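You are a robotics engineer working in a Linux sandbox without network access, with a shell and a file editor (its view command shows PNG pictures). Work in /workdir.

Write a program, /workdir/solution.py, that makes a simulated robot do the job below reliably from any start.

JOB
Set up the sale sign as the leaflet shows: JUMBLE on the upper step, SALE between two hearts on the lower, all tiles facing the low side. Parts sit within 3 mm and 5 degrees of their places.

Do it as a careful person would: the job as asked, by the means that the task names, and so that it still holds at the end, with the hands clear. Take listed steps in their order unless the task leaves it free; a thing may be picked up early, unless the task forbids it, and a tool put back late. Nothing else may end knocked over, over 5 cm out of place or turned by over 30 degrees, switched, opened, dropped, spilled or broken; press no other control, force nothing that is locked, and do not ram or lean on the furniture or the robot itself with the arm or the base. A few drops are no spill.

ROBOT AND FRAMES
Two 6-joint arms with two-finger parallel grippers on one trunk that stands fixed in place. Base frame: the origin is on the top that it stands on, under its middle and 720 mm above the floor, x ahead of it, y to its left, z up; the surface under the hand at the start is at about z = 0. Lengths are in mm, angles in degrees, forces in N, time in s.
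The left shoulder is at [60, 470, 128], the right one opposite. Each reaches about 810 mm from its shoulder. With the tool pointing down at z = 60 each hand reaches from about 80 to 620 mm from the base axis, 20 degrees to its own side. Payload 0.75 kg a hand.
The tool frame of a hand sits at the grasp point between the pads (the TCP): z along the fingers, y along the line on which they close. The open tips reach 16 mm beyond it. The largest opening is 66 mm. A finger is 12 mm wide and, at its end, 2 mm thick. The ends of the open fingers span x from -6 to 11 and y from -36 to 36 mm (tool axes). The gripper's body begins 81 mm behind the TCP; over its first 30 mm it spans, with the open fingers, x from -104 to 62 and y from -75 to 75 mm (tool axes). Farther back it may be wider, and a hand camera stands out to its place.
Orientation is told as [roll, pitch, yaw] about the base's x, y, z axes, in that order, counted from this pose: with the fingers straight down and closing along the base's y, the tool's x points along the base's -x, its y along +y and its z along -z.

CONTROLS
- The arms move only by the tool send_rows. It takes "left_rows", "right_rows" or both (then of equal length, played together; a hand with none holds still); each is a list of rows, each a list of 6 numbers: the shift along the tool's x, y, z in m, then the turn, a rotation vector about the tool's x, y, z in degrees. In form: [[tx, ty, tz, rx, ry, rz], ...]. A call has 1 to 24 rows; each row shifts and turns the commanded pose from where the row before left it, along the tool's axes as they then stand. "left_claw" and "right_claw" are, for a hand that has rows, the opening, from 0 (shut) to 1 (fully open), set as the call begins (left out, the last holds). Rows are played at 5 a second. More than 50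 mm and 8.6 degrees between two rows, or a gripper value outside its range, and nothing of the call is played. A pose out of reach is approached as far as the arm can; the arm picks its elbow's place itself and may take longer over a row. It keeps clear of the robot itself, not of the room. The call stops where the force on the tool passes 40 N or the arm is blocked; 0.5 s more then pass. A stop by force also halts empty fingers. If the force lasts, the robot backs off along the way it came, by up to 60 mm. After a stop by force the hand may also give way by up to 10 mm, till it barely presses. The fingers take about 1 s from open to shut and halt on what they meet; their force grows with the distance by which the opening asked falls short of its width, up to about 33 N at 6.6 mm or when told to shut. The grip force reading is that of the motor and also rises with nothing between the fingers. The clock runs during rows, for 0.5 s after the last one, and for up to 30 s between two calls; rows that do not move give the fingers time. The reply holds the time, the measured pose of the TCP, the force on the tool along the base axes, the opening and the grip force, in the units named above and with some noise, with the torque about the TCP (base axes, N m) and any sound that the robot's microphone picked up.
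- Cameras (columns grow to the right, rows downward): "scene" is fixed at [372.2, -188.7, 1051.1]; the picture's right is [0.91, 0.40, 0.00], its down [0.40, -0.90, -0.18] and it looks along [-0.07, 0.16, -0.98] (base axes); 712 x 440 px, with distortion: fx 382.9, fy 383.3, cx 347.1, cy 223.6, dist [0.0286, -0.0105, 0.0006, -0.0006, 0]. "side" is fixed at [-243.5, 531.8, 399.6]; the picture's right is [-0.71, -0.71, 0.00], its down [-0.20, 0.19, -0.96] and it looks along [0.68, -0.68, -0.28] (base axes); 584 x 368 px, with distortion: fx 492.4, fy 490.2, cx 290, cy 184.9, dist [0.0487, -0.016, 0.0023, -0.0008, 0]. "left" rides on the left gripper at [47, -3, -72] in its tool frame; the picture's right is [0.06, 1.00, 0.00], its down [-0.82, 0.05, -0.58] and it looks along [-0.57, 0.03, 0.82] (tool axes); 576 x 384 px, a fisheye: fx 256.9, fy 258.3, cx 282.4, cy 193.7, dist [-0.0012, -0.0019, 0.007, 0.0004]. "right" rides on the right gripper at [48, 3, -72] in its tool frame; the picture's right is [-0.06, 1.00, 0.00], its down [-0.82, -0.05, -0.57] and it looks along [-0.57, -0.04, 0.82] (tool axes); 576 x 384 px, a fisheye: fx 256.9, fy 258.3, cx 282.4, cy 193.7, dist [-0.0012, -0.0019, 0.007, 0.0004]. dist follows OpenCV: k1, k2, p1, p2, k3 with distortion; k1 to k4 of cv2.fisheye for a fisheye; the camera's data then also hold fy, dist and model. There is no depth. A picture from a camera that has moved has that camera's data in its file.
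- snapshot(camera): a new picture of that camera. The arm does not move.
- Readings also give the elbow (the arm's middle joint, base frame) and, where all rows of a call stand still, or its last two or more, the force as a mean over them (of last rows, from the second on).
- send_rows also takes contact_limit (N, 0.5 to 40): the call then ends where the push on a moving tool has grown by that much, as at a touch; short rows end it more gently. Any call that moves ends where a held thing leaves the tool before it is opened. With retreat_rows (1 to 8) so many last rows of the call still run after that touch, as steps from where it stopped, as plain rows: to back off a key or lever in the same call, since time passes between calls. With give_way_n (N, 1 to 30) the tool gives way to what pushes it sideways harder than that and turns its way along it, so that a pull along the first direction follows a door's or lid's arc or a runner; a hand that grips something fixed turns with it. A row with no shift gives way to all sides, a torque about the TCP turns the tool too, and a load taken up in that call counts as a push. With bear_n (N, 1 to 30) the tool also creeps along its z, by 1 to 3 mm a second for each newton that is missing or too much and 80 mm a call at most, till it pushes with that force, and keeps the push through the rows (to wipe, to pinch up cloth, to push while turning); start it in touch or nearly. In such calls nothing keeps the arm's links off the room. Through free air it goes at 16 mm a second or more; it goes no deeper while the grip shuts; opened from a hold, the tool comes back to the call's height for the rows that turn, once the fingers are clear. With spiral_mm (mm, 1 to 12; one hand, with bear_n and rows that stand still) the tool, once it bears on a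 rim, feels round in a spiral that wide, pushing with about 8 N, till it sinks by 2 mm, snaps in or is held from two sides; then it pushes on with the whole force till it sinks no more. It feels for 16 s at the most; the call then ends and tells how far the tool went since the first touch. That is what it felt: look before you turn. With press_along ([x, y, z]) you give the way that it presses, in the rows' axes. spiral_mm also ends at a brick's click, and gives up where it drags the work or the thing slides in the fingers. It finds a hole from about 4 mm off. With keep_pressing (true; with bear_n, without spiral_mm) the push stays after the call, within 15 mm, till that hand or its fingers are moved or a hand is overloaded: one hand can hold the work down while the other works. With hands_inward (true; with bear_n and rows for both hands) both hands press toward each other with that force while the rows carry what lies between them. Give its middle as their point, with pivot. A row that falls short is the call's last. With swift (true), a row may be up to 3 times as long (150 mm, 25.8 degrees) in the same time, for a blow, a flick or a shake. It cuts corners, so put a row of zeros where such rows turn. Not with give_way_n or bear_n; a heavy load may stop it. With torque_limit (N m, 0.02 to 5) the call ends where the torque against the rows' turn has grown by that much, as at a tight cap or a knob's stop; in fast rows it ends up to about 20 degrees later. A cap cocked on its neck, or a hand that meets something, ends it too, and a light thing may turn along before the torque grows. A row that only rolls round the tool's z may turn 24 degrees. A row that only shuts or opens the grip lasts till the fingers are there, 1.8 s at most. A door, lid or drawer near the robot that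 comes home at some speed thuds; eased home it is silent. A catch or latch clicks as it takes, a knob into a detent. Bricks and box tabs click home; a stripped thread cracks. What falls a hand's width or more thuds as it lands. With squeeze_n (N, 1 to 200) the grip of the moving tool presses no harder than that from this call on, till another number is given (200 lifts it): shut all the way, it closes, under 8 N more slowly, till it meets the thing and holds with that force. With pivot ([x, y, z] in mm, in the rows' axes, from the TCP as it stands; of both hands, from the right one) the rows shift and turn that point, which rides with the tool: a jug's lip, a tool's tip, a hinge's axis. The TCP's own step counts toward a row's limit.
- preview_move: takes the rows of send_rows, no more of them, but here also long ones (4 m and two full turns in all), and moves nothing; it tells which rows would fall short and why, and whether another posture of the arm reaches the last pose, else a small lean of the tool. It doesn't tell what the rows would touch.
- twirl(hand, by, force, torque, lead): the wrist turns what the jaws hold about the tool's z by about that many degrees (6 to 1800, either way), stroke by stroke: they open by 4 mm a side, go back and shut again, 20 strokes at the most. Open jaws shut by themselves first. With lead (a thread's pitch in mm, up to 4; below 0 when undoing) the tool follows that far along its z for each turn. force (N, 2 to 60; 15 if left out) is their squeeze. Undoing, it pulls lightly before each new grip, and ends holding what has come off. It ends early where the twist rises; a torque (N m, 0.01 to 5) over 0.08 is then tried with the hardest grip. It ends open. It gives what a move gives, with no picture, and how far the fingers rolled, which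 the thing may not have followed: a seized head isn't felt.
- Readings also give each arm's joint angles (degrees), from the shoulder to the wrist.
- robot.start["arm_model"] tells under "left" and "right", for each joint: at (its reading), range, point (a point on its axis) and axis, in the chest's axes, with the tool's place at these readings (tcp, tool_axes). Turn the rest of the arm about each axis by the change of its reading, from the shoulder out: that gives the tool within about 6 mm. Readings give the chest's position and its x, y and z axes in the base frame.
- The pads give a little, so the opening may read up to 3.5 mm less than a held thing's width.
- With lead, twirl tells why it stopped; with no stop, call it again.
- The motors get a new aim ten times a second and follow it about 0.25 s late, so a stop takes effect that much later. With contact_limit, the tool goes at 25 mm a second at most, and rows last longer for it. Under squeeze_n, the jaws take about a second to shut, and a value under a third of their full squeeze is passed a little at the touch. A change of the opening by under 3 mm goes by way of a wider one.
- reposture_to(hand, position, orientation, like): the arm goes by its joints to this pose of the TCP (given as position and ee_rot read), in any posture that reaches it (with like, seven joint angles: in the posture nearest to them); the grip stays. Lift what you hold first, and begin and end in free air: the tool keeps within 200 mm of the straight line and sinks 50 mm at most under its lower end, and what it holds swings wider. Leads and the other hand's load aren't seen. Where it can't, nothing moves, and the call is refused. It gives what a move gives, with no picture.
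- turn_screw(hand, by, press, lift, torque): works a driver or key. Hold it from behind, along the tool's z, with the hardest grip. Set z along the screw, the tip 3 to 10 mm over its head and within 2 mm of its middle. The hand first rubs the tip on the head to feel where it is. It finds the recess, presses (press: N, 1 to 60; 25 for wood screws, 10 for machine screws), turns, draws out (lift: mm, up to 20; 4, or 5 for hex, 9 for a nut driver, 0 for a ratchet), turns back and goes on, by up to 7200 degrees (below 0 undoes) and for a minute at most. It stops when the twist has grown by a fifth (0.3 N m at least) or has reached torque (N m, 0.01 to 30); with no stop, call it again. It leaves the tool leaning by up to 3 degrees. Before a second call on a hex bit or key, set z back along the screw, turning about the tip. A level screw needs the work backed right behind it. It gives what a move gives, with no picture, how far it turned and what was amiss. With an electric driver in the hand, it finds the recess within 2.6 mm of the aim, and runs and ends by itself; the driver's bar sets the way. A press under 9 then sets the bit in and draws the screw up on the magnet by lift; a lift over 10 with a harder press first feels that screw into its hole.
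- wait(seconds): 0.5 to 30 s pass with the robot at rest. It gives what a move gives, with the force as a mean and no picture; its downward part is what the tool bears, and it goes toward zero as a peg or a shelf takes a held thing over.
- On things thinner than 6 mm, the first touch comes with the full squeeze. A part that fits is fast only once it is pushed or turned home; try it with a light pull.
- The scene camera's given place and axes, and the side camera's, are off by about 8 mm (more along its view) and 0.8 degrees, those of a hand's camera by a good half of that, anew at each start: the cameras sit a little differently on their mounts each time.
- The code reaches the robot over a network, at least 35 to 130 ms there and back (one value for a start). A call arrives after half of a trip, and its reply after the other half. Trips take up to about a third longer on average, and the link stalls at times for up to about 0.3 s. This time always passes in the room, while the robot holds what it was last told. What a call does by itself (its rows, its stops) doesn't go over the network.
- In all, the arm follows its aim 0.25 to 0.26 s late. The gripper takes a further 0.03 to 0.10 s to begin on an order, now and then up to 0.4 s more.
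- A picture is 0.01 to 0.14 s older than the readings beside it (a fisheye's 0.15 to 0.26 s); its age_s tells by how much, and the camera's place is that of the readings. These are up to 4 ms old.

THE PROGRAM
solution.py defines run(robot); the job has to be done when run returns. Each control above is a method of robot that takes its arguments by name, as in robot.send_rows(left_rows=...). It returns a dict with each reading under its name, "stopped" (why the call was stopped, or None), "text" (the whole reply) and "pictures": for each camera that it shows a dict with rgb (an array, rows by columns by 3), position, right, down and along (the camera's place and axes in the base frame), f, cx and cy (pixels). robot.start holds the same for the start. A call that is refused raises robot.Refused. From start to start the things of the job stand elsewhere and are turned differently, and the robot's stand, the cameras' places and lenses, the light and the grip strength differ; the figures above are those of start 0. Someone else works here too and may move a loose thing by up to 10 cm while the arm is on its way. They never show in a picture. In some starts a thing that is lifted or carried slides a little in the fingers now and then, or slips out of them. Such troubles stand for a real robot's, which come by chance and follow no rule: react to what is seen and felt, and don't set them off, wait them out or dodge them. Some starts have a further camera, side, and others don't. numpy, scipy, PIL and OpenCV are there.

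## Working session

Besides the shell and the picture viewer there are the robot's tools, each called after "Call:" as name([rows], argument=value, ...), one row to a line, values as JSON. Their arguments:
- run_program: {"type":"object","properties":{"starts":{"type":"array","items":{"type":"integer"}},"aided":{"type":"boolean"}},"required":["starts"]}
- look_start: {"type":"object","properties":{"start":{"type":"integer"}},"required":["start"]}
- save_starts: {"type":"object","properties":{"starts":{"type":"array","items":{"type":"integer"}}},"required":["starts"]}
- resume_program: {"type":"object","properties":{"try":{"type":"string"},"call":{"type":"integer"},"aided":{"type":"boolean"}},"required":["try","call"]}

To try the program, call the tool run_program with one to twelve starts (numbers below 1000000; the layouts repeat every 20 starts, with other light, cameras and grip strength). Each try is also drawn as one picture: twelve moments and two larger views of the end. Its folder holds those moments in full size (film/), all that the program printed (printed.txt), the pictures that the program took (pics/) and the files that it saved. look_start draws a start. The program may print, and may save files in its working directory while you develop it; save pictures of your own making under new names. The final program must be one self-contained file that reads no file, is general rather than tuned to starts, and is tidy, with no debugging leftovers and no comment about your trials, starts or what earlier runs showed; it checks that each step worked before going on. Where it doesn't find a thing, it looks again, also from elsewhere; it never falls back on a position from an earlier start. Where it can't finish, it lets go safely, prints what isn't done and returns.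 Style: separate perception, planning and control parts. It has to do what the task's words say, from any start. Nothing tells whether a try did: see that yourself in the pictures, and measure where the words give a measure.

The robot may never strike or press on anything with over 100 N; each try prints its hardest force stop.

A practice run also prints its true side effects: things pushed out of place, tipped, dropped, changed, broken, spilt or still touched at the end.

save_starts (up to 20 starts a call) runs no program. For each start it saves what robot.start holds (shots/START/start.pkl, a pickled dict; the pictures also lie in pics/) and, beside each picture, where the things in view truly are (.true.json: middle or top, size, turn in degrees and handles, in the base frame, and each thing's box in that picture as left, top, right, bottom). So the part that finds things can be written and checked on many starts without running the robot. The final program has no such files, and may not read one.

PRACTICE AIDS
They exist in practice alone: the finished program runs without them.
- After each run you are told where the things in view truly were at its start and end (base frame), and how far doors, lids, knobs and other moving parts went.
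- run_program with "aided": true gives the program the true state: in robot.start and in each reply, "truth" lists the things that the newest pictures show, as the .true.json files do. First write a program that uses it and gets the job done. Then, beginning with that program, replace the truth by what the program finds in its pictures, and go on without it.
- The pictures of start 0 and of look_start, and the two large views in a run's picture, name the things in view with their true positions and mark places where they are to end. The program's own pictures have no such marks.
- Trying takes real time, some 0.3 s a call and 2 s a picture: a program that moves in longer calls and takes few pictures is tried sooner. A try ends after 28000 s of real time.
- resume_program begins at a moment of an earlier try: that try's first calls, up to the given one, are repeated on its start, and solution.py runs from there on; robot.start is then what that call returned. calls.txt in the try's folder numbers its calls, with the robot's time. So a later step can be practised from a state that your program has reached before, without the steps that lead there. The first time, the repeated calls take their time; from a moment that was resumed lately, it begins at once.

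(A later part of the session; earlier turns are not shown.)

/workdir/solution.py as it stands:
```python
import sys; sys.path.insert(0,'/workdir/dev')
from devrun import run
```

```bash
cd /workdir && ls -la src dev && wc -l src/*.py && cat build.sh
```

```text
dev:
total 106456
drwxr-xr-x 5 agent agent     4096 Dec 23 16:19 .
drwxr-xr-x 8 agent agent     4096 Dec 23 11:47 ..
drwxr-xr-x 2 agent agent     4096 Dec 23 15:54 __pycache__
-rw-r--r-- 1 agent agent     2153 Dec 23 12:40 ba0.py
-rw-r--r-- 1 agent agent     2245 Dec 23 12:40 ba1.py
-rw-r--r-- 1 agent agent  2074697 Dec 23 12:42 ba_007_start0.pkl
-rw-r--r-- 1 agent agent  2055779 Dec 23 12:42 ba_007_start11.pkl
-rw-r--r-- 1 agent agent     3801 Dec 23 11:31 base.py
-rw-r--r-- 1 agent agent   758753 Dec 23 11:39 cal1.pkl
-rw-r--r-- 1 agent agent     1468 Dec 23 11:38 cal1.py
-rw-r--r-- 1 agent agent     1715 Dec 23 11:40 cal2.py
-rw-r--r-- 1 agent agent   699829 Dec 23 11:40 cal3.pkl
-rw-r--r-- 1 agent agent     1657 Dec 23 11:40 cal3.py
-rw-r--r-- 1 agent agent   337312 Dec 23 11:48 col1.pkl
-rw-r--r-- 1 agent agent     2017 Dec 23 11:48 col1.py
-rw-r--r-- 1 agent agent     2890 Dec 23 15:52 devrun.py
-rw-r--r-- 1 agent agent      319 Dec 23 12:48 ed.py
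-rw-r--r-- 1 agent agent     3907 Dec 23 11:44 fing.py
-rw-r--r-- 1 agent agent      975 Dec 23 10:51 fit0.py
-rw-r--r-- 1 agent agent     4463 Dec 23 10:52 fit1.py
-rw-r--r-- 1 agent agent      891 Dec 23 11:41 fr1.py
-rw-r--r-- 1 agent agent     1207 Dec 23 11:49 gl1.py
-rw-r--r-- 1 agent agent   111382 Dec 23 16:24 lib.py
-rw-r--r-- 1 agent agent    95351 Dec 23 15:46 lib_009.py
-rw-r--r-- 1 agent agent     1471 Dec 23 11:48 mkset.py
-rw-r--r-- 1 agent agent      720 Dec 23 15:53 rec.py
-rw-r--r-- 1 agent agent 93830185 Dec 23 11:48 set1.pkl
drwxr-xr-x 2 agent agent     4096 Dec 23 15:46 src_009
drwxr-xr-x 2 agent agent     4096 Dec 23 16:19 src_010
-rw-r--r-- 1 agent agent  8856529 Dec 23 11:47 startposes.pkl
-rwxr-xr-x 1 agent agent      640 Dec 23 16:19 summ.sh
-rw-r--r-- 1 agent agent     1071 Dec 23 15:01 t1.py
-rw-r--r-- 1 agent agent     1012 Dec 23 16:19 t10.py
-rw-r--r-- 1 agent agent      895 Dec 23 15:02 t2.py
-rw-r--r-- 1 agent agent      583 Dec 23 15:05 t3.py
-rw-r--r-- 1 agent agent      505 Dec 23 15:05 t4.py
-rw-r--r-- 1 agent agent     1399 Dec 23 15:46 t5.py
-rw-r--r-- 1 agent agent     2029 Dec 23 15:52 t6.py
-rw-r--r-- 1 agent agent      953 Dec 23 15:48 t7.py
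-rw-r--r-- 1 agent agent      624 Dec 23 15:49 t8.py
-rw-r--r-- 1 agent agent      549 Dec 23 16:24 t9.py
-rw-r--r-- 1 agent agent      946 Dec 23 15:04 t_bear.py
-rw-r--r-- 1 agent agent      893 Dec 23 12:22 t_plan.py
-rw-r--r-- 1 agent agent     1254 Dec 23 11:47 t_start.py
-rw-r--r-- 1 agent agent     1803 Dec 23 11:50 t_tiles.py
-rw-r--r-- 1 agent agent     3220 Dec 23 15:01 tools.py
-rw-r--r-- 1 agent agent      735 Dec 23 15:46 v.py
-rw-r--r-- 1 agent agent      417 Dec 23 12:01 x1.py
-rw-r--r-- 1 agent agent      633 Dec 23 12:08 x2.py
-rw-r--r-- 1 agent agent      655 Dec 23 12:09 x3.py

src:
total 140
drwxr-xr-x 2 agent agent  4096 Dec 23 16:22 .
drwxr-xr-x 8 agent agent  4096 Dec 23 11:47 ..
-rw-r--r-- 1 agent agent   623 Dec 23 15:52 00_head.py
-rw-r--r-- 1 agent agent  3258 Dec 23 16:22 10_geometry.py
-rw-r--r-- 1 agent agent 10545 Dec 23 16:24 20_model.py
-rw-r--r-- 1 agent agent 11847 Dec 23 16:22 30_vision.py
-rw-r--r-- 1 agent agent  8483 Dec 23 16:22 35_stand.py
-rw-r--r-- 1 agent agent 14229 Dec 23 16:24 37_tiles.py
-rw-r--r-- 1 agent agent  5277 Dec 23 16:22 38_fallen.py
-rw-r--r-- 1 agent agent 14926 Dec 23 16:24 39_scene.py
-rw-r--r-- 1 agent agent 15956 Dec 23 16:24 50_plan.py
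-rw-r--r-- 1 agent agent  4704 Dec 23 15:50 60_control.py
-rw-r--r-- 1 agent agent 21534 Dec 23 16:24 70_job.py
    17 src/00_head.py
    93 src/10_geometry.py
   237 src/20_model.py
   238 src/30_vision.py
   150 src/35_stand.py
   276 src/37_tiles.py
    93 src/38_fallen.py
   302 src/39_scene.py
   291 src/50_plan.py
   108 src/60_control.py
   452 src/70_job.py
  2257 total
#!/bin/bash
# builds lib.py (all parts); "final" also writes solution.py
cd /workdir; cat src/*.py > dev/lib.py
if [ "$1" = final ]; then cp dev/lib.py solution.py; fi
```

```bash
cd /workdir && cat src/00_head.py src/10_geometry.py src/20_model.py src/30_vision.py
```

```text
"""Sets up the JUMBLE SALE sign: twelve tiles go into the pockets of a stepped stand.

The arms' readings are off by millimetres and degrees, so every grasp and every insertion is
aimed by the hand camera, which sees tile, fingers and pocket in one picture.

Parts: geometry, things and arm model, perception, planning, control, the job.
Lengths are in mm, angles in degrees; poses are 4 x 4 matrices.
"""
import itertools
from contextlib import suppress
from dataclasses import dataclass, field, replace

import cv2
import numpy as np
from scipy.optimize import least_squares
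from scipy.spatial.transform import Rotation


# ======================================================================================
# Geometry
# ======================================================================================

inverse = np.linalg.inv


def frame(position=(0, 0, 0), rotation=np.eye(3)):
    """Pose(s) from position(s) and rotation matrices."""
    position, rotation = np.asarray(position, float), np.asarray(rotation, float)
    pose = np.zeros(np.broadcast_shapes(position.shape[:-1], rotation.shape[:-2]) + (4, 4))
    pose[..., :3, :3], pose[..., :3, 3], pose[..., 3, 3] = rotation, position, 1
    return pose


def turn(axis, angle):
    """Rotation matrices about the x (0), y (1) or z (2) axis."""
    angle = np.radians(angle)
    i, j = (axis + 1) % 3, (axis + 2) % 3
    matrix = np.zeros(np.shape(angle) + (3, 3))
    matrix[..., axis, axis] = 1
    matrix[..., i, i] = matrix[..., j, j] = np.cos(angle)
    matrix[..., j, i], matrix[..., i, j] = np.sin(angle), -np.sin(angle)
    return matrix


def twist(vector):
    """Pose(s) from a shift and a rotation vector."""
    vector = np.asarray(vector, float)
    return frame(vector[..., :3], Rotation.from_rotvec(vector[..., 3:], degrees=True).as_matrix())


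def untwist(pose):
    rotation = Rotation.from_matrix(pose[..., :3, :3]).as_rotvec(degrees=True)
    return np.concatenate([pose[..., :3, 3], rotation], -1)


def place(pose, points):
    """The points (n x 3), carried by the pose(s)."""
    return points @ np.swapaxes(pose[..., :3, :3], -1, -2) + pose[..., None, :3, 3]


def raised(pose, height):
    return frame((0, 0, height)) @ pose


def unit(vectors):
    return vectors / (np.linalg.norm(vectors, axis=-1, keepdims=True) + 1e-9)


def distance(first, second):
    return float(np.linalg.norm(first[:3, 3] - second[:3, 3]))


def angle_between(first, second):
    return float(np.linalg.norm(untwist(inverse(first) @ second)[3:]))


def heading(vector):
    return float(np.degrees(np.arctan2(vector[1], vector[0])))


def righting(direction):
    """The least rotation that makes a direction, which points upward, vertical."""
    axis = np.cross(direction, [0, 0, 1])
    return Rotation.from_rotvec(unit(axis) * np.arcsin(np.linalg.norm(axis))).as_matrix()


@dataclass
class Box:
    pose: np.ndarray
    half: np.ndarray

    def clearance(self, points):
        """Distance of each point from the box; negative inside."""
        beyond = np.abs(place(inverse(self.pose), points)) - self.half
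        return np.linalg.norm(np.maximum(beyond, 0), axis=-1) + np.minimum(beyond.max(-1), 0)

    def hides(self, eye, points, margin=0.0):
        """Which of the points the box, grown by the margin, hides from the eye."""
        into_box = inverse(self.pose)
        start = place(into_box, eye[None])
        run = place(into_box, points) - start
        run = np.where(np.abs(run) < 1e-9, 1e-9, run)
        near, far = (-self.half - margin - start) / run, (self.half + margin - start) / run
        enter, leave = np.minimum(near, far).max(-1), np.maximum(near, far).min(-1)
        return (enter < leave) & (enter < 1) & (leave > 0)


def hidden_by(boxes, eye, points, margin=0.0):
    return np.any([np.zeros(len(points), bool), *(box.hides(eye, points, margin) for box in boxes)], 0)


# ======================================================================================
# The things and the arms
# ======================================================================================

BOARD_TOP = 12.0
BOARD_HALF = np.array([190.0, 380.0])

# A tile's axes: x from its face to its back, y to the reader's left, z to its top.
TILE_HALF = np.array([9.0, 21.0, 30.0])

# The stand's axes: x from the low side to the high side, y to the reader's left, z = 0 on the table.
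STAND_HALF = np.array([47.3, 154.0])
RISER_X = 7.9
POCKET_PITCH = 48.0
POCKET_HALF_WIDTH = 21.7
POCKET_DEPTH = 14.0


@dataclass(frozen=True)
class Step:
    name: str
    pocket_x: float
    pocket_half_thickness: float
    top: float
    from_x: float
    to_x: float


UPPER = Step("upper", 27.5, 10.2, 90.0, RISER_X, STAND_HALF[0])
LOWER = Step("lower", -28.6, 9.75, 39.9, -STAND_HALF[0], RISER_X)


@dataclass(frozen=True)
class Pocket:
    step: Step
    index: int
    letter: str
    colour: str

    def __str__(self):
        return f"{self.letter} in pocket {self.index + 1} of the {self.step.name} step"

    @property
    def mouth(self):
        """The middle of the opening, in the stand's frame."""
        return np.array([self.step.pocket_x, (2.5 - self.index) * POCKET_PITCH, self.step.top])

    @property
    def seat(self):
        """The pose of a tile that is home, in the stand's frame."""
        return frame(self.mouth + [0, 0, TILE_HALF[2] - POCKET_DEPTH])


COLOUR_OF = {"J": "red", "U": "orange", "M": "yellow", "B": "green", "L": "blue", "E": "purple",
             "S": "teal", "A": "pink", "heart": "white"}

# In the order of the leaflet's steps.
POCKETS = [Pocket(step, index, letter, COLOUR_OF[letter])
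           for step, letters in ((UPPER, "JUMBLE"), (LOWER, ["heart", *"SALE", "heart"]))
           for index, letter in enumerate(letters)]


STAND_FOOT = BOARD_TOP + 1.6      # where its sides seem to end
STAND_SECTION = np.array([(x, 0, z) for x, z in (
    (LOWER.from_x, STAND_FOOT), (LOWER.from_x, LOWER.top), (RISER_X, LOWER.top), (RISER_X, UPPER.top),
    (UPPER.to_x, UPPER.top), (UPPER.to_x, STAND_FOOT))])


def board_box(board):
    return Box(raised(board, BOARD_TOP / 2), np.append(BOARD_HALF, BOARD_TOP / 2))


def stand_boxes(stand, margin=0.0):
    return [Box(stand @ frame(((step.from_x + step.to_x) / 2, 0, (step.top + BOARD_TOP) / 2)),
                np.array([(step.to_x - step.from_x) / 2, STAND_HALF[1], (step.top - BOARD_TOP) / 2]) + margin)
            for step in (UPPER, LOWER)]


FULL_OPENING = 66.0
TOOL_DOWN = np.diag([-1.0, 1.0, -1.0])
MOUNT_SPREAD = np.array([3, 3, 6, 0.8, 0.8, 0.8])     # of a hand camera's given pose, in its own axes

# The lines of a finger that the hand camera sees against the background, in tool axes with y
# counted outward from the jaw: start, end, and the way into the finger.
FINGER_LINES = np.array([[[8.68, 2.57, 16.0], [14.97, 15.57, -15.0], [-1, 0, -1]],
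                         [[8.0, -0.24, 16.88], [-1.0, 0.02, 16.7], [0, 1, 0]],
                         [[-1.54, 0.04, 16.0], [-16.26, 4.03, -25.0], [0, 1, 0]]])


# A finger's cross sections: z, x from, x to, thickness. Then the gripper's body: lower and upper corners.
FINGER_SECTIONS = np.array([[-81, -32, 32, 25], [-55, -30, 38, 25], [-35, -22, 25, 22], [-15, -13, 15, 15.6],
                            [16.5, -1.5, 8.7, 2.6]])
HAND_BLOCKS = np.array([[[-32, -75, -111], [32, 75, -81]], [[30, -20, -100], [66, 20, -58]],
                        [[-104, -38, -125], [-30, 38, -84]], [[-50, -50, -230], [50, 50, -111]]])


def surface_points(low, high, spacing=15):
    """Points on the faces of a box."""
    axes = [np.linspace(a, b, int(np.ceil((b - a) / spacing)) + 1) for a, b in zip(low, high)]
    grid = np.stack(np.meshgrid(*axes), -1).reshape(-1, 3)
    return grid[(np.isclose(grid, low) | np.isclose(grid, high)).any(1)]


BODY_POINTS = np.vstack([surface_points(low, high, 18 if high[2] > -100 else 40) for low, high in HAND_BLOCKS])
TILE_POINTS = surface_points(-TILE_HALF, TILE_HALF, 12)


def hand_points(opening):
    """Points on the outside of the gripper, in tool axes."""
    points = [BODY_POINTS]
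    for z in np.linspace(FINGER_SECTIONS[0, 0], FINGER_SECTIONS[-1, 0], 12):
        start, end, thickness = (np.interp(z, FINGER_SECTIONS[:, 0], column) for column in FINGER_SECTIONS.T[1:])
        across = [side * (opening / 2 + out) for side in (-1, 1) for out in (0, thickness)]
        points.append(list(itertools.product(np.linspace(start, end, 2 + int((end - start) / 20)), across, [z])))
    return np.vstack(points)


def tool_reading(reply, hand):
    rotation = Rotation.from_euler("xyz", reply[f"{hand}_ee_rot"], degrees=True).as_matrix()
    return frame(reply[f"{hand}_position"], rotation @ TOOL_DOWN)


class Kinematics:
    """The arm as its readings tell it: six joints, the last three meeting in the wrist."""

    def __init__(self, start, hand):
        model = start["arm_model"][hand]
        shoulder, elbow, wrist = (np.array(model["point"][i]) for i in (1, 3, 5))
        self.shoulder = shoulder + start["chest position"]
        self.sense = float(np.sign(model["axis"][0][2]))
        self.limits = np.delete(model["range"], 2, axis=0)
        at = np.delete(model["at"], 2)
        self.upper_arm = (turn(2, self.sense * at[0]) @ turn(1, at[1])).T @ (elbow - shoulder) * [1, 0, 1]
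        self.forearm = np.linalg.norm(wrist - elbow)
        self.hand = np.linalg.norm(model["tcp"] - wrist)

    def tool(self, joints):
        q = np.moveaxis(np.asarray(joints, float), -1, 0)
        swing = turn(2, self.sense * q[0])
        forearm = swing @ turn(1, q[1] + q[2])
        tool = forearm @ turn(2, self.sense * q[3]) @ turn(1, q[4]) @ turn(2, self.sense * q[5])
        elbow = self.shoulder + swing @ turn(1, q[1]) @ self.upper_arm
        return frame(elbow + forearm[..., 2] * self.forearm + tool[..., 2] * self.hand, tool)

    def joints(self, tool):
        """Elbow-up joint angles for the pose(s); NaN where the wrist is out of reach."""
        wrist = tool[..., :3, 3] - tool[..., :3, 2] * self.hand - self.shoulder
        span, upper, fore = np.linalg.norm(wrist, axis=-1), np.linalg.norm(self.upper_arm), self.forearm
        with np.errstate(invalid="ignore"):
            lean = np.degrees(np.arccos(wrist[..., 2] / span))
            at_shoulder = np.degrees(np.arccos((upper ** 2 + span ** 2 - fore ** 2) / (2 * upper * span)))
            at_wrist = np.degrees(np.arccos((fore ** 2 + span ** 2 - upper ** 2) / (2 * fore * span)))
        swing = np.degrees(np.arctan2(wrist[..., 1], wrist[..., 0]))
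        shoulder = lean - at_shoulder - heading(self.upper_arm[[2, 0]])
        rest = np.swapaxes(turn(2, swing) @ turn(1, lean + at_wrist), -1, -2) @ tool[..., :3, :3]
        roll = np.degrees(np.arctan2(rest[..., 1, 2], rest[..., 0, 2]))
        bend = np.degrees(np.arccos(np.clip(rest[..., 2, 2], -1, 1)))
        spin = np.degrees(np.arctan2(rest[..., 2, 1], -rest[..., 2, 0]))
        return np.stack([self.sense * swing, shoulder, lean + at_wrist - shoulder,
                         self.sense * roll, bend, self.sense * spin], -1)


class Calibration:
    """Where tool and camera truly are at given joint readings, learnt from what the camera sees.

    The unknowns are the joints' zero errors, the pose of the arm's foot, the camera's mount, and
    how far the anchor (the stand, where it was first seen) is shifted and turned on the table.
    """

    PRIOR = np.array([2, 1.5, 1.5, 4, 2.5, 2.5, 6, 6, 5, 0.8, 1.0, 1.5, *MOUNT_SPREAD, 8, 8, 3])
    MODEL_NOISE = np.array([0.4, 0.4, 0.4, 0.1, 0.1, 0.1])

    def __init__(self, kinematics, given_mount):
        self.kinematics, self.given_mount = kinematics, given_mount
        self.foot = frame(kinematics.shoulder * [1, 1, 0])
        self.anchor = frame((350, 0, 0))
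        self.sightings = []
        self.mount_sighting = None
        self.adopt(np.zeros(len(self.PRIOR)))
        self.covariance = np.diag(self.PRIOR ** 2)

    def adopt(self, unknowns):
        self.unknowns = unknowns
        self.zero_errors, self.base, self.mount = self.unpack(unknowns)

    def unpack(self, unknowns):
        slip = self.anchor @ frame((*unknowns[18:20], 0), turn(2, unknowns[20])) @ inverse(self.anchor)
        return (unknowns[:6], slip @ self.foot @ twist(unknowns[6:12]) @ inverse(self.foot),
                self.given_mount @ twist(unknowns[12:18]))

    def tool(self, joints):
        return self.base @ self.kinematics.tool(joints + self.zero_errors)

    def camera(self, joints, unknowns=None):
        zero_errors, base, mount = self.unpack(self.unknowns if unknowns is None else unknowns)
        return base @ self.kinematics.tool(joints + zero_errors) @ mount

    def joints(self, tool):
        return self.kinematics.joints(inverse(self.base) @ tool) - self.zero_errors

    def camera_covariance(self, joints):
        """Of the camera's pose, in its own axes."""
        back = inverse(self.camera(joints))
        slopes = np.array([untwist(back @ self.camera(joints, self.unknowns + 0.01 * step)) / 0.01
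                           for step in np.eye(len(self.PRIOR))]).T
        return slopes @ self.covariance @ slopes.T + np.diag(self.MODEL_NOISE ** 2)

    def learn_mount(self, mount, covariance):
        self.mount_sighting = (inverse(mount), self.weights(covariance))
        self.solve()

    def learn_camera(self, joints, camera, covariance):
        weights = self.weights(covariance + np.diag(self.MODEL_NOISE ** 2))
        self.sightings.append((joints, inverse(camera), weights))
        self.solve()

    @staticmethod
    def weights(covariance):
        return inverse(np.linalg.cholesky(covariance))

    def solve(self):
        if self.sightings:
            joints, seen, weights = (np.array(column) for column in zip(*self.sightings))

        def misfit(unknowns):
            parts = [unknowns / self.PRIOR]
            if self.mount_sighting:
                parts.append(self.mount_sighting[1] @ untwist(self.mount_sighting[0] @ self.unpack(unknowns)[2]))
            if self.sightings:
                errors = untwist(seen @ self.camera(joints, unknowns))
                parts.append((weights @ errors[..., None]).ravel())
            return np.concatenate(parts)

        result = least_squares(misfit, self.unknowns, loss="soft_l1", f_scale=2.5, xtol=1e-4, max_nfev=12)
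        self.adopt(result.x)
        self.covariance = inverse(result.jac.T @ result.jac + np.diag(0.01 / self.PRIOR ** 2))

# ======================================================================================
# Perception: pictures and fitting a model's edges to them
# ======================================================================================

def sample(image, pixels):
    """The image at the pixels (... x 2), interpolated; zero outside of it."""
    flat = pixels.reshape(-1, 2).astype(np.float32)
    padded = np.zeros((len(flat) // 1000 * 1000 + 1000, 2), np.float32)
    padded[:len(flat)] = flat
    values = cv2.remap(image, padded.reshape(-1, 1000, 2), None, cv2.INTER_LINEAR, borderValue=0)
    return values.reshape(-1, *image.shape[2:])[:len(flat)].reshape(*pixels.shape[:-1], *image.shape[2:])


def blurred(image, sigma):
    return cv2.GaussianBlur(image, (0, 0), sigma)


class Picture:
    """One picture, with its lens and the best known pose of its camera."""

    FISHEYE_FIELD = 1.09

    def __init__(self, data):
        self.rgb = np.asarray(data["rgb"], np.float32)
        axes = np.array([data["right"], data["down"], data["along"]], float).T
        self.pose = frame(data["position"], Rotation.from_matrix(axes).as_matrix())
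        self.joints = None      # of the arm that carries the camera
        self.stand = None       # the stand's pose as this picture shows it, if it does
        self.focal = np.array([data["f"], data.get("fy", data["f"])], float)
        self.centre = np.array([data["cx"], data["cy"]], float)
        self.lens = np.zeros(5)
        self.lens[:len(data.get("dist", ()))] = data.get("dist", ())
        self.fisheye = data.get("model") == "fisheye"
        self.clear = np.zeros(self.rgb.shape[:2], np.float32)
        self.clear[2:-2, 2:-2] = 1
        if self.fisheye:
            self.clear[np.linalg.norm((self.grid() - self.centre) / self.focal, axis=-1) > self.FISHEYE_FIELD] = 0

    @property
    def eye(self):
        return self.pose[:3, 3]

    def grid(self):
        rows, columns = np.indices(self.rgb.shape[:2])
        return np.stack([columns, rows], -1).astype(np.float32)

    def project(self, points):
        """Pixels of points that are given in the camera's axes."""
        k, x, y, z = self.lens, points[..., 0], points[..., 1], points[..., 2]
        if self.fisheye:
            radius = np.hypot(x, y) + 1e-9
            angle = np.arctan2(radius, z)
            square = np.minimum(angle * angle, 2.0)
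            scale = angle * (1 + square * (k[0] + square * (k[1] + square * (k[2] + square * k[3])))) / radius
            return points[..., :2] * scale[..., None] * self.focal + self.centre
        x, y = x / np.maximum(z, 1), y / np.maximum(z, 1)
        square = np.minimum(x * x + y * y, 2.0)
        scale = 1 + square * (k[0] + square * (k[1] + square * k[4]))
        return np.stack([x * scale + 2 * k[2] * x * y + k[3] * (square + 2 * x * x),
                         y * scale + k[2] * (square + 2 * y * y) + 2 * k[3] * x * y], -1) * self.focal + self.centre

    def pixels(self, points):
        """Pixels of points that are given in the world."""
        return self.project(place(inverse(self.pose), points))

    def ground(self, pixels, height):
        """The points at that height which the pixels show."""
        wanted = (pixels - self.centre) / self.focal
        aim = wanted.copy()
        for _ in range(5):
            angle = np.linalg.norm(aim, axis=-1, keepdims=True) + 1e-9
            forward = np.cos(angle) if self.fisheye else np.ones_like(angle)
            rays = np.concatenate([aim * np.sin(angle) / angle if self.fisheye else aim, forward], -1)
            aim = aim + wanted - (self.project(rays * 1000) - self.centre) / self.focal
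        rays = rays @ self.pose[:3, :3].T
        return self.eye + rays * (height - self.eye[2]) / np.minimum(rays[..., 2:], -0.02)

    def middle(self):
        """The point on the board round which a hand camera sees best."""
        return self.ground(self.centre[None] * [1, 0.6], BOARD_TOP + TILE_HALF[2])[0]

    def shows(self, points, boxes=(), margin=0.0):
        """Which points of the world are in the clear part of the picture and behind none of the boxes."""
        return (sample(self.clear, self.pixels(points)) > 0.99) & ~hidden_by(boxes, self.eye, points, margin)

    def mask_fingers(self, mount, opening):
        """Takes the fingers, and all that lies below them in the picture, out of the clear part."""
        fingers = np.zeros(self.clear.shape, np.uint8)
        outer, inner = FINGER_LINES[0, :2], FINGER_LINES[2, :2]
        along = np.linspace(0, 1, 8)[:, None]
        outline = np.vstack([outer[0] + (outer[1] - outer[0]) * along[::-1] * (1.1 + opening / 110),
                             inner[0] + (inner[1] - inner[0]) * along * 2.4])
        for side in (-1, 1):
            pixels = self.project(place(inverse(mount), (outline + [0, opening / 2, 0]) * [1, side, 1]))
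            border = self.centre[0] + side * 500
            closing = [[pixels[-1, 0], 900], [border, 900], [border, pixels[0, 1] + 10]]
            cv2.fillPoly(fingers, [np.round(np.vstack([pixels, closing])).astype(np.int32)], 1)
        self.clear[cv2.dilate(fingers, np.ones((7, 7), np.uint8)) > 0] = 0


@dataclass
class Edges:
    """Points on a model's edges. Where `brighter` is set, the side that `inward` points to is the brighter."""
    points: np.ndarray
    tangents: np.ndarray
    inward: np.ndarray
    brighter: np.ndarray

    @classmethod
    def along(cls, lines):
        """From lines (start, end, inward, brighter, number of points)."""
        rows = [(np.add(start, np.subtract(end, start) * (i + 1) / (count + 1)), unit(np.subtract(end, start)),
                 inward, brighter) for start, end, inward, brighter, count in lines for i in range(count)]
        return cls(*(np.array(column) for column in zip(*rows)))

    def only(self, chosen):
        return Edges(self.points[chosen], self.tangents[chosen], self.inward[chosen], self.brighter[chosen])

    def shifted(self, shift):
        return replace(self, points=self.points + shift)

    def __add__(self, other):
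        return Edges(*(np.concatenate(pair) for pair in zip(vars(self).values(), vars(other).values())))


@dataclass
class Fit:
    pose: np.ndarray
    covariance: np.ndarray
    edges: Edges        # those in view
    gaps: np.ndarray    # pixels from each to the picture's edge; infinite where there is none

    @property
    def hits(self):
        return self.gaps < 0.9

    @property
    def matched(self):
        return int(self.hits.sum())

    @property
    def tried(self):
        return len(self.gaps)

    @property
    def share(self):
        return self.matched / max(self.tried, 1)


def find_edges(picture, pose, edges, reach):
    """Looks across each model edge for the step in the picture: its pixel, the normal, and if it is there."""
    pixels = picture.project(place(pose, edges.points))
    tangents = unit(picture.project(place(pose, edges.points + edges.tangents)) - pixels)
    normals = tangents[:, ::-1] * [1, -1]
    inward = picture.project(place(pose, edges.points + edges.inward)) - pixels
    normals *= np.where((inward * normals).sum(1) < 0, -1, 1)[:, None]
    offsets = np.arange(-reach - 1.25, reach + 1.3, 0.5)
    across = pixels[:, None] + offsets[:, None] * normals[:, None]
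    profile = np.mean([sample(picture.rgb, across + shift * tangents[:, None]) for shift in (-1.2, 0, 1.2)], 0)
    rise, offsets = profile[:, 3:] - profile[:, :-3], (offsets[3:] + offsets[:-3]) / 2
    strength = np.where(edges.brighter[:, None], rise.sum(2) / np.sqrt(3), np.linalg.norm(rise, axis=2))
    before, middle, after = strength[:, :-2], strength[:, 1:-1], strength[:, 2:]
    peaks = np.where((middle >= before) & (middle >= after), middle, 0)
    best = np.argmax(peaks * np.exp(-0.5 * (offsets[1:-1] / reach) ** 2), axis=1)
    rows = np.arange(len(best))
    before, middle, after = before[rows, best], middle[rows, best], after[rows, best]
    offset = offsets[best + 1] + 0.25 * np.clip((before - after) / (before - 2 * middle + after - 1e-6), -1, 1)
    outside, inside = (profile[rows, best + shift].sum(1) + 10 for shift in (0, 5))
    offset += GLARE * np.tanh(3 * np.log(inside / outside))
    return pixels + offset[:, None] * normals, normals, peaks[rows, best] > FAINTEST_EDGE


GLARE = 0.27            # pixels by which a bright area seems to spread
FAINTEST_EDGE = 5.0     # grey levels
EDGE_NOISE = 0.9        # pixels; generous, since neighbouring points err alike


def fit_edges(picture, guess, edges_at, pivot, prior, reaches, expected=None):
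    """Moves a model's pose (in the camera's axes) till its edges lie on those of the picture.

    edges_at(pose) gives the edges in view. The pose may differ from `expected` (else from the guess)
    by a twist in the pivot's frame with the covariance `prior`.
    """
    rest = inverse(pivot) @ (guess if expected is None else expected)
    change = untwist(inverse(pivot) @ guess @ inverse(rest))
    stiffness = inverse(prior)
    information = np.zeros((6, 6))
    for reach in reaches:
        edges = edges_at(pivot @ twist(change) @ rest)
        misses = np.full(len(edges.points), np.inf)
        if len(misses) < 6:
            break
        targets, normals, found = find_edges(picture, pivot @ twist(change) @ rest, edges, reach)
        for tolerance in (reach / 2, reach / 3, reach / 4, reach / 4):
            poses = pivot @ twist(change + np.vstack([np.zeros(6), 0.01 * np.eye(6)])) @ rest
            gaps = ((picture.project(place(poses, edges.points)) - targets) * normals).sum(-1)
            slopes = (gaps[1:] - gaps[0]).T / 0.01
            weights = found / (1 + (gaps[0] / tolerance) ** 2) / EDGE_NOISE ** 2
            information = slopes.T @ (slopes * weights[:, None])
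            change = change - np.linalg.solve(information + stiffness,
                                              slopes.T @ (weights * gaps[0]) + stiffness @ change)
        misses[found] = np.abs(gaps[0, found])
    return Fit(pivot @ twist(change) @ rest, inverse(information + 1e-3 * stiffness), edges, misses)


def search(score, starts, spread, rounds=6, count=300):
    """The best parameters near the starts (n x k), by random search that narrows round the leaders."""
    random = np.random.default_rng(0)
    tries = starts
    for _ in range(rounds):
        leaders = tries[np.argsort(-score(tries))[:12]]
        steps = random.normal(size=(count, len(spread))) @ spread
        tries = np.vstack([leaders, leaders[random.integers(0, len(leaders), count)] + steps])
        spread = spread * 0.62
    scores = score(tries)
    return tries[np.argmax(scores)], float(scores.max())


def see_mount(picture, given_mount, opening):
    """The camera's pose on the hand, from the outline of the open fingers; with its covariance."""
    edges = Edges.along([((start + [0, opening / 2, 0]) * [1, side, 1], (end + [0, opening / 2, 0]) * [1, side, 1],
                          -inward * [1, side, 1], True, count)
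                         for side in (-1, 1) for (start, end, inward), count in zip(FINGER_LINES, (16, 4, 16))])
    shade = np.log(blurred(picture.rgb.max(2), 1.5) + 10)

    def score(changes):
        poses = twist(changes) @ inverse(given_mount)
        outside, inside = (sample(shade, picture.project(place(poses, edges.points + side * edges.inward)))
                           for side in (1, -1))
        return np.tanh(2 * (outside - inside)).sum(-1)

    spread = np.diag(MOUNT_SPREAD)
    change, _ = search(score, np.random.default_rng(0).normal(size=(1500, 6)) @ spread, spread * 0.4)
    fit = fit_edges(picture, twist(change) @ inverse(given_mount), lambda pose: edges, np.eye(4), spread ** 2,
                    (4, 2, 2), expected=inverse(given_mount))
    return (inverse(fit.pose), fit.covariance) if fit.share > 0.6 else None
```

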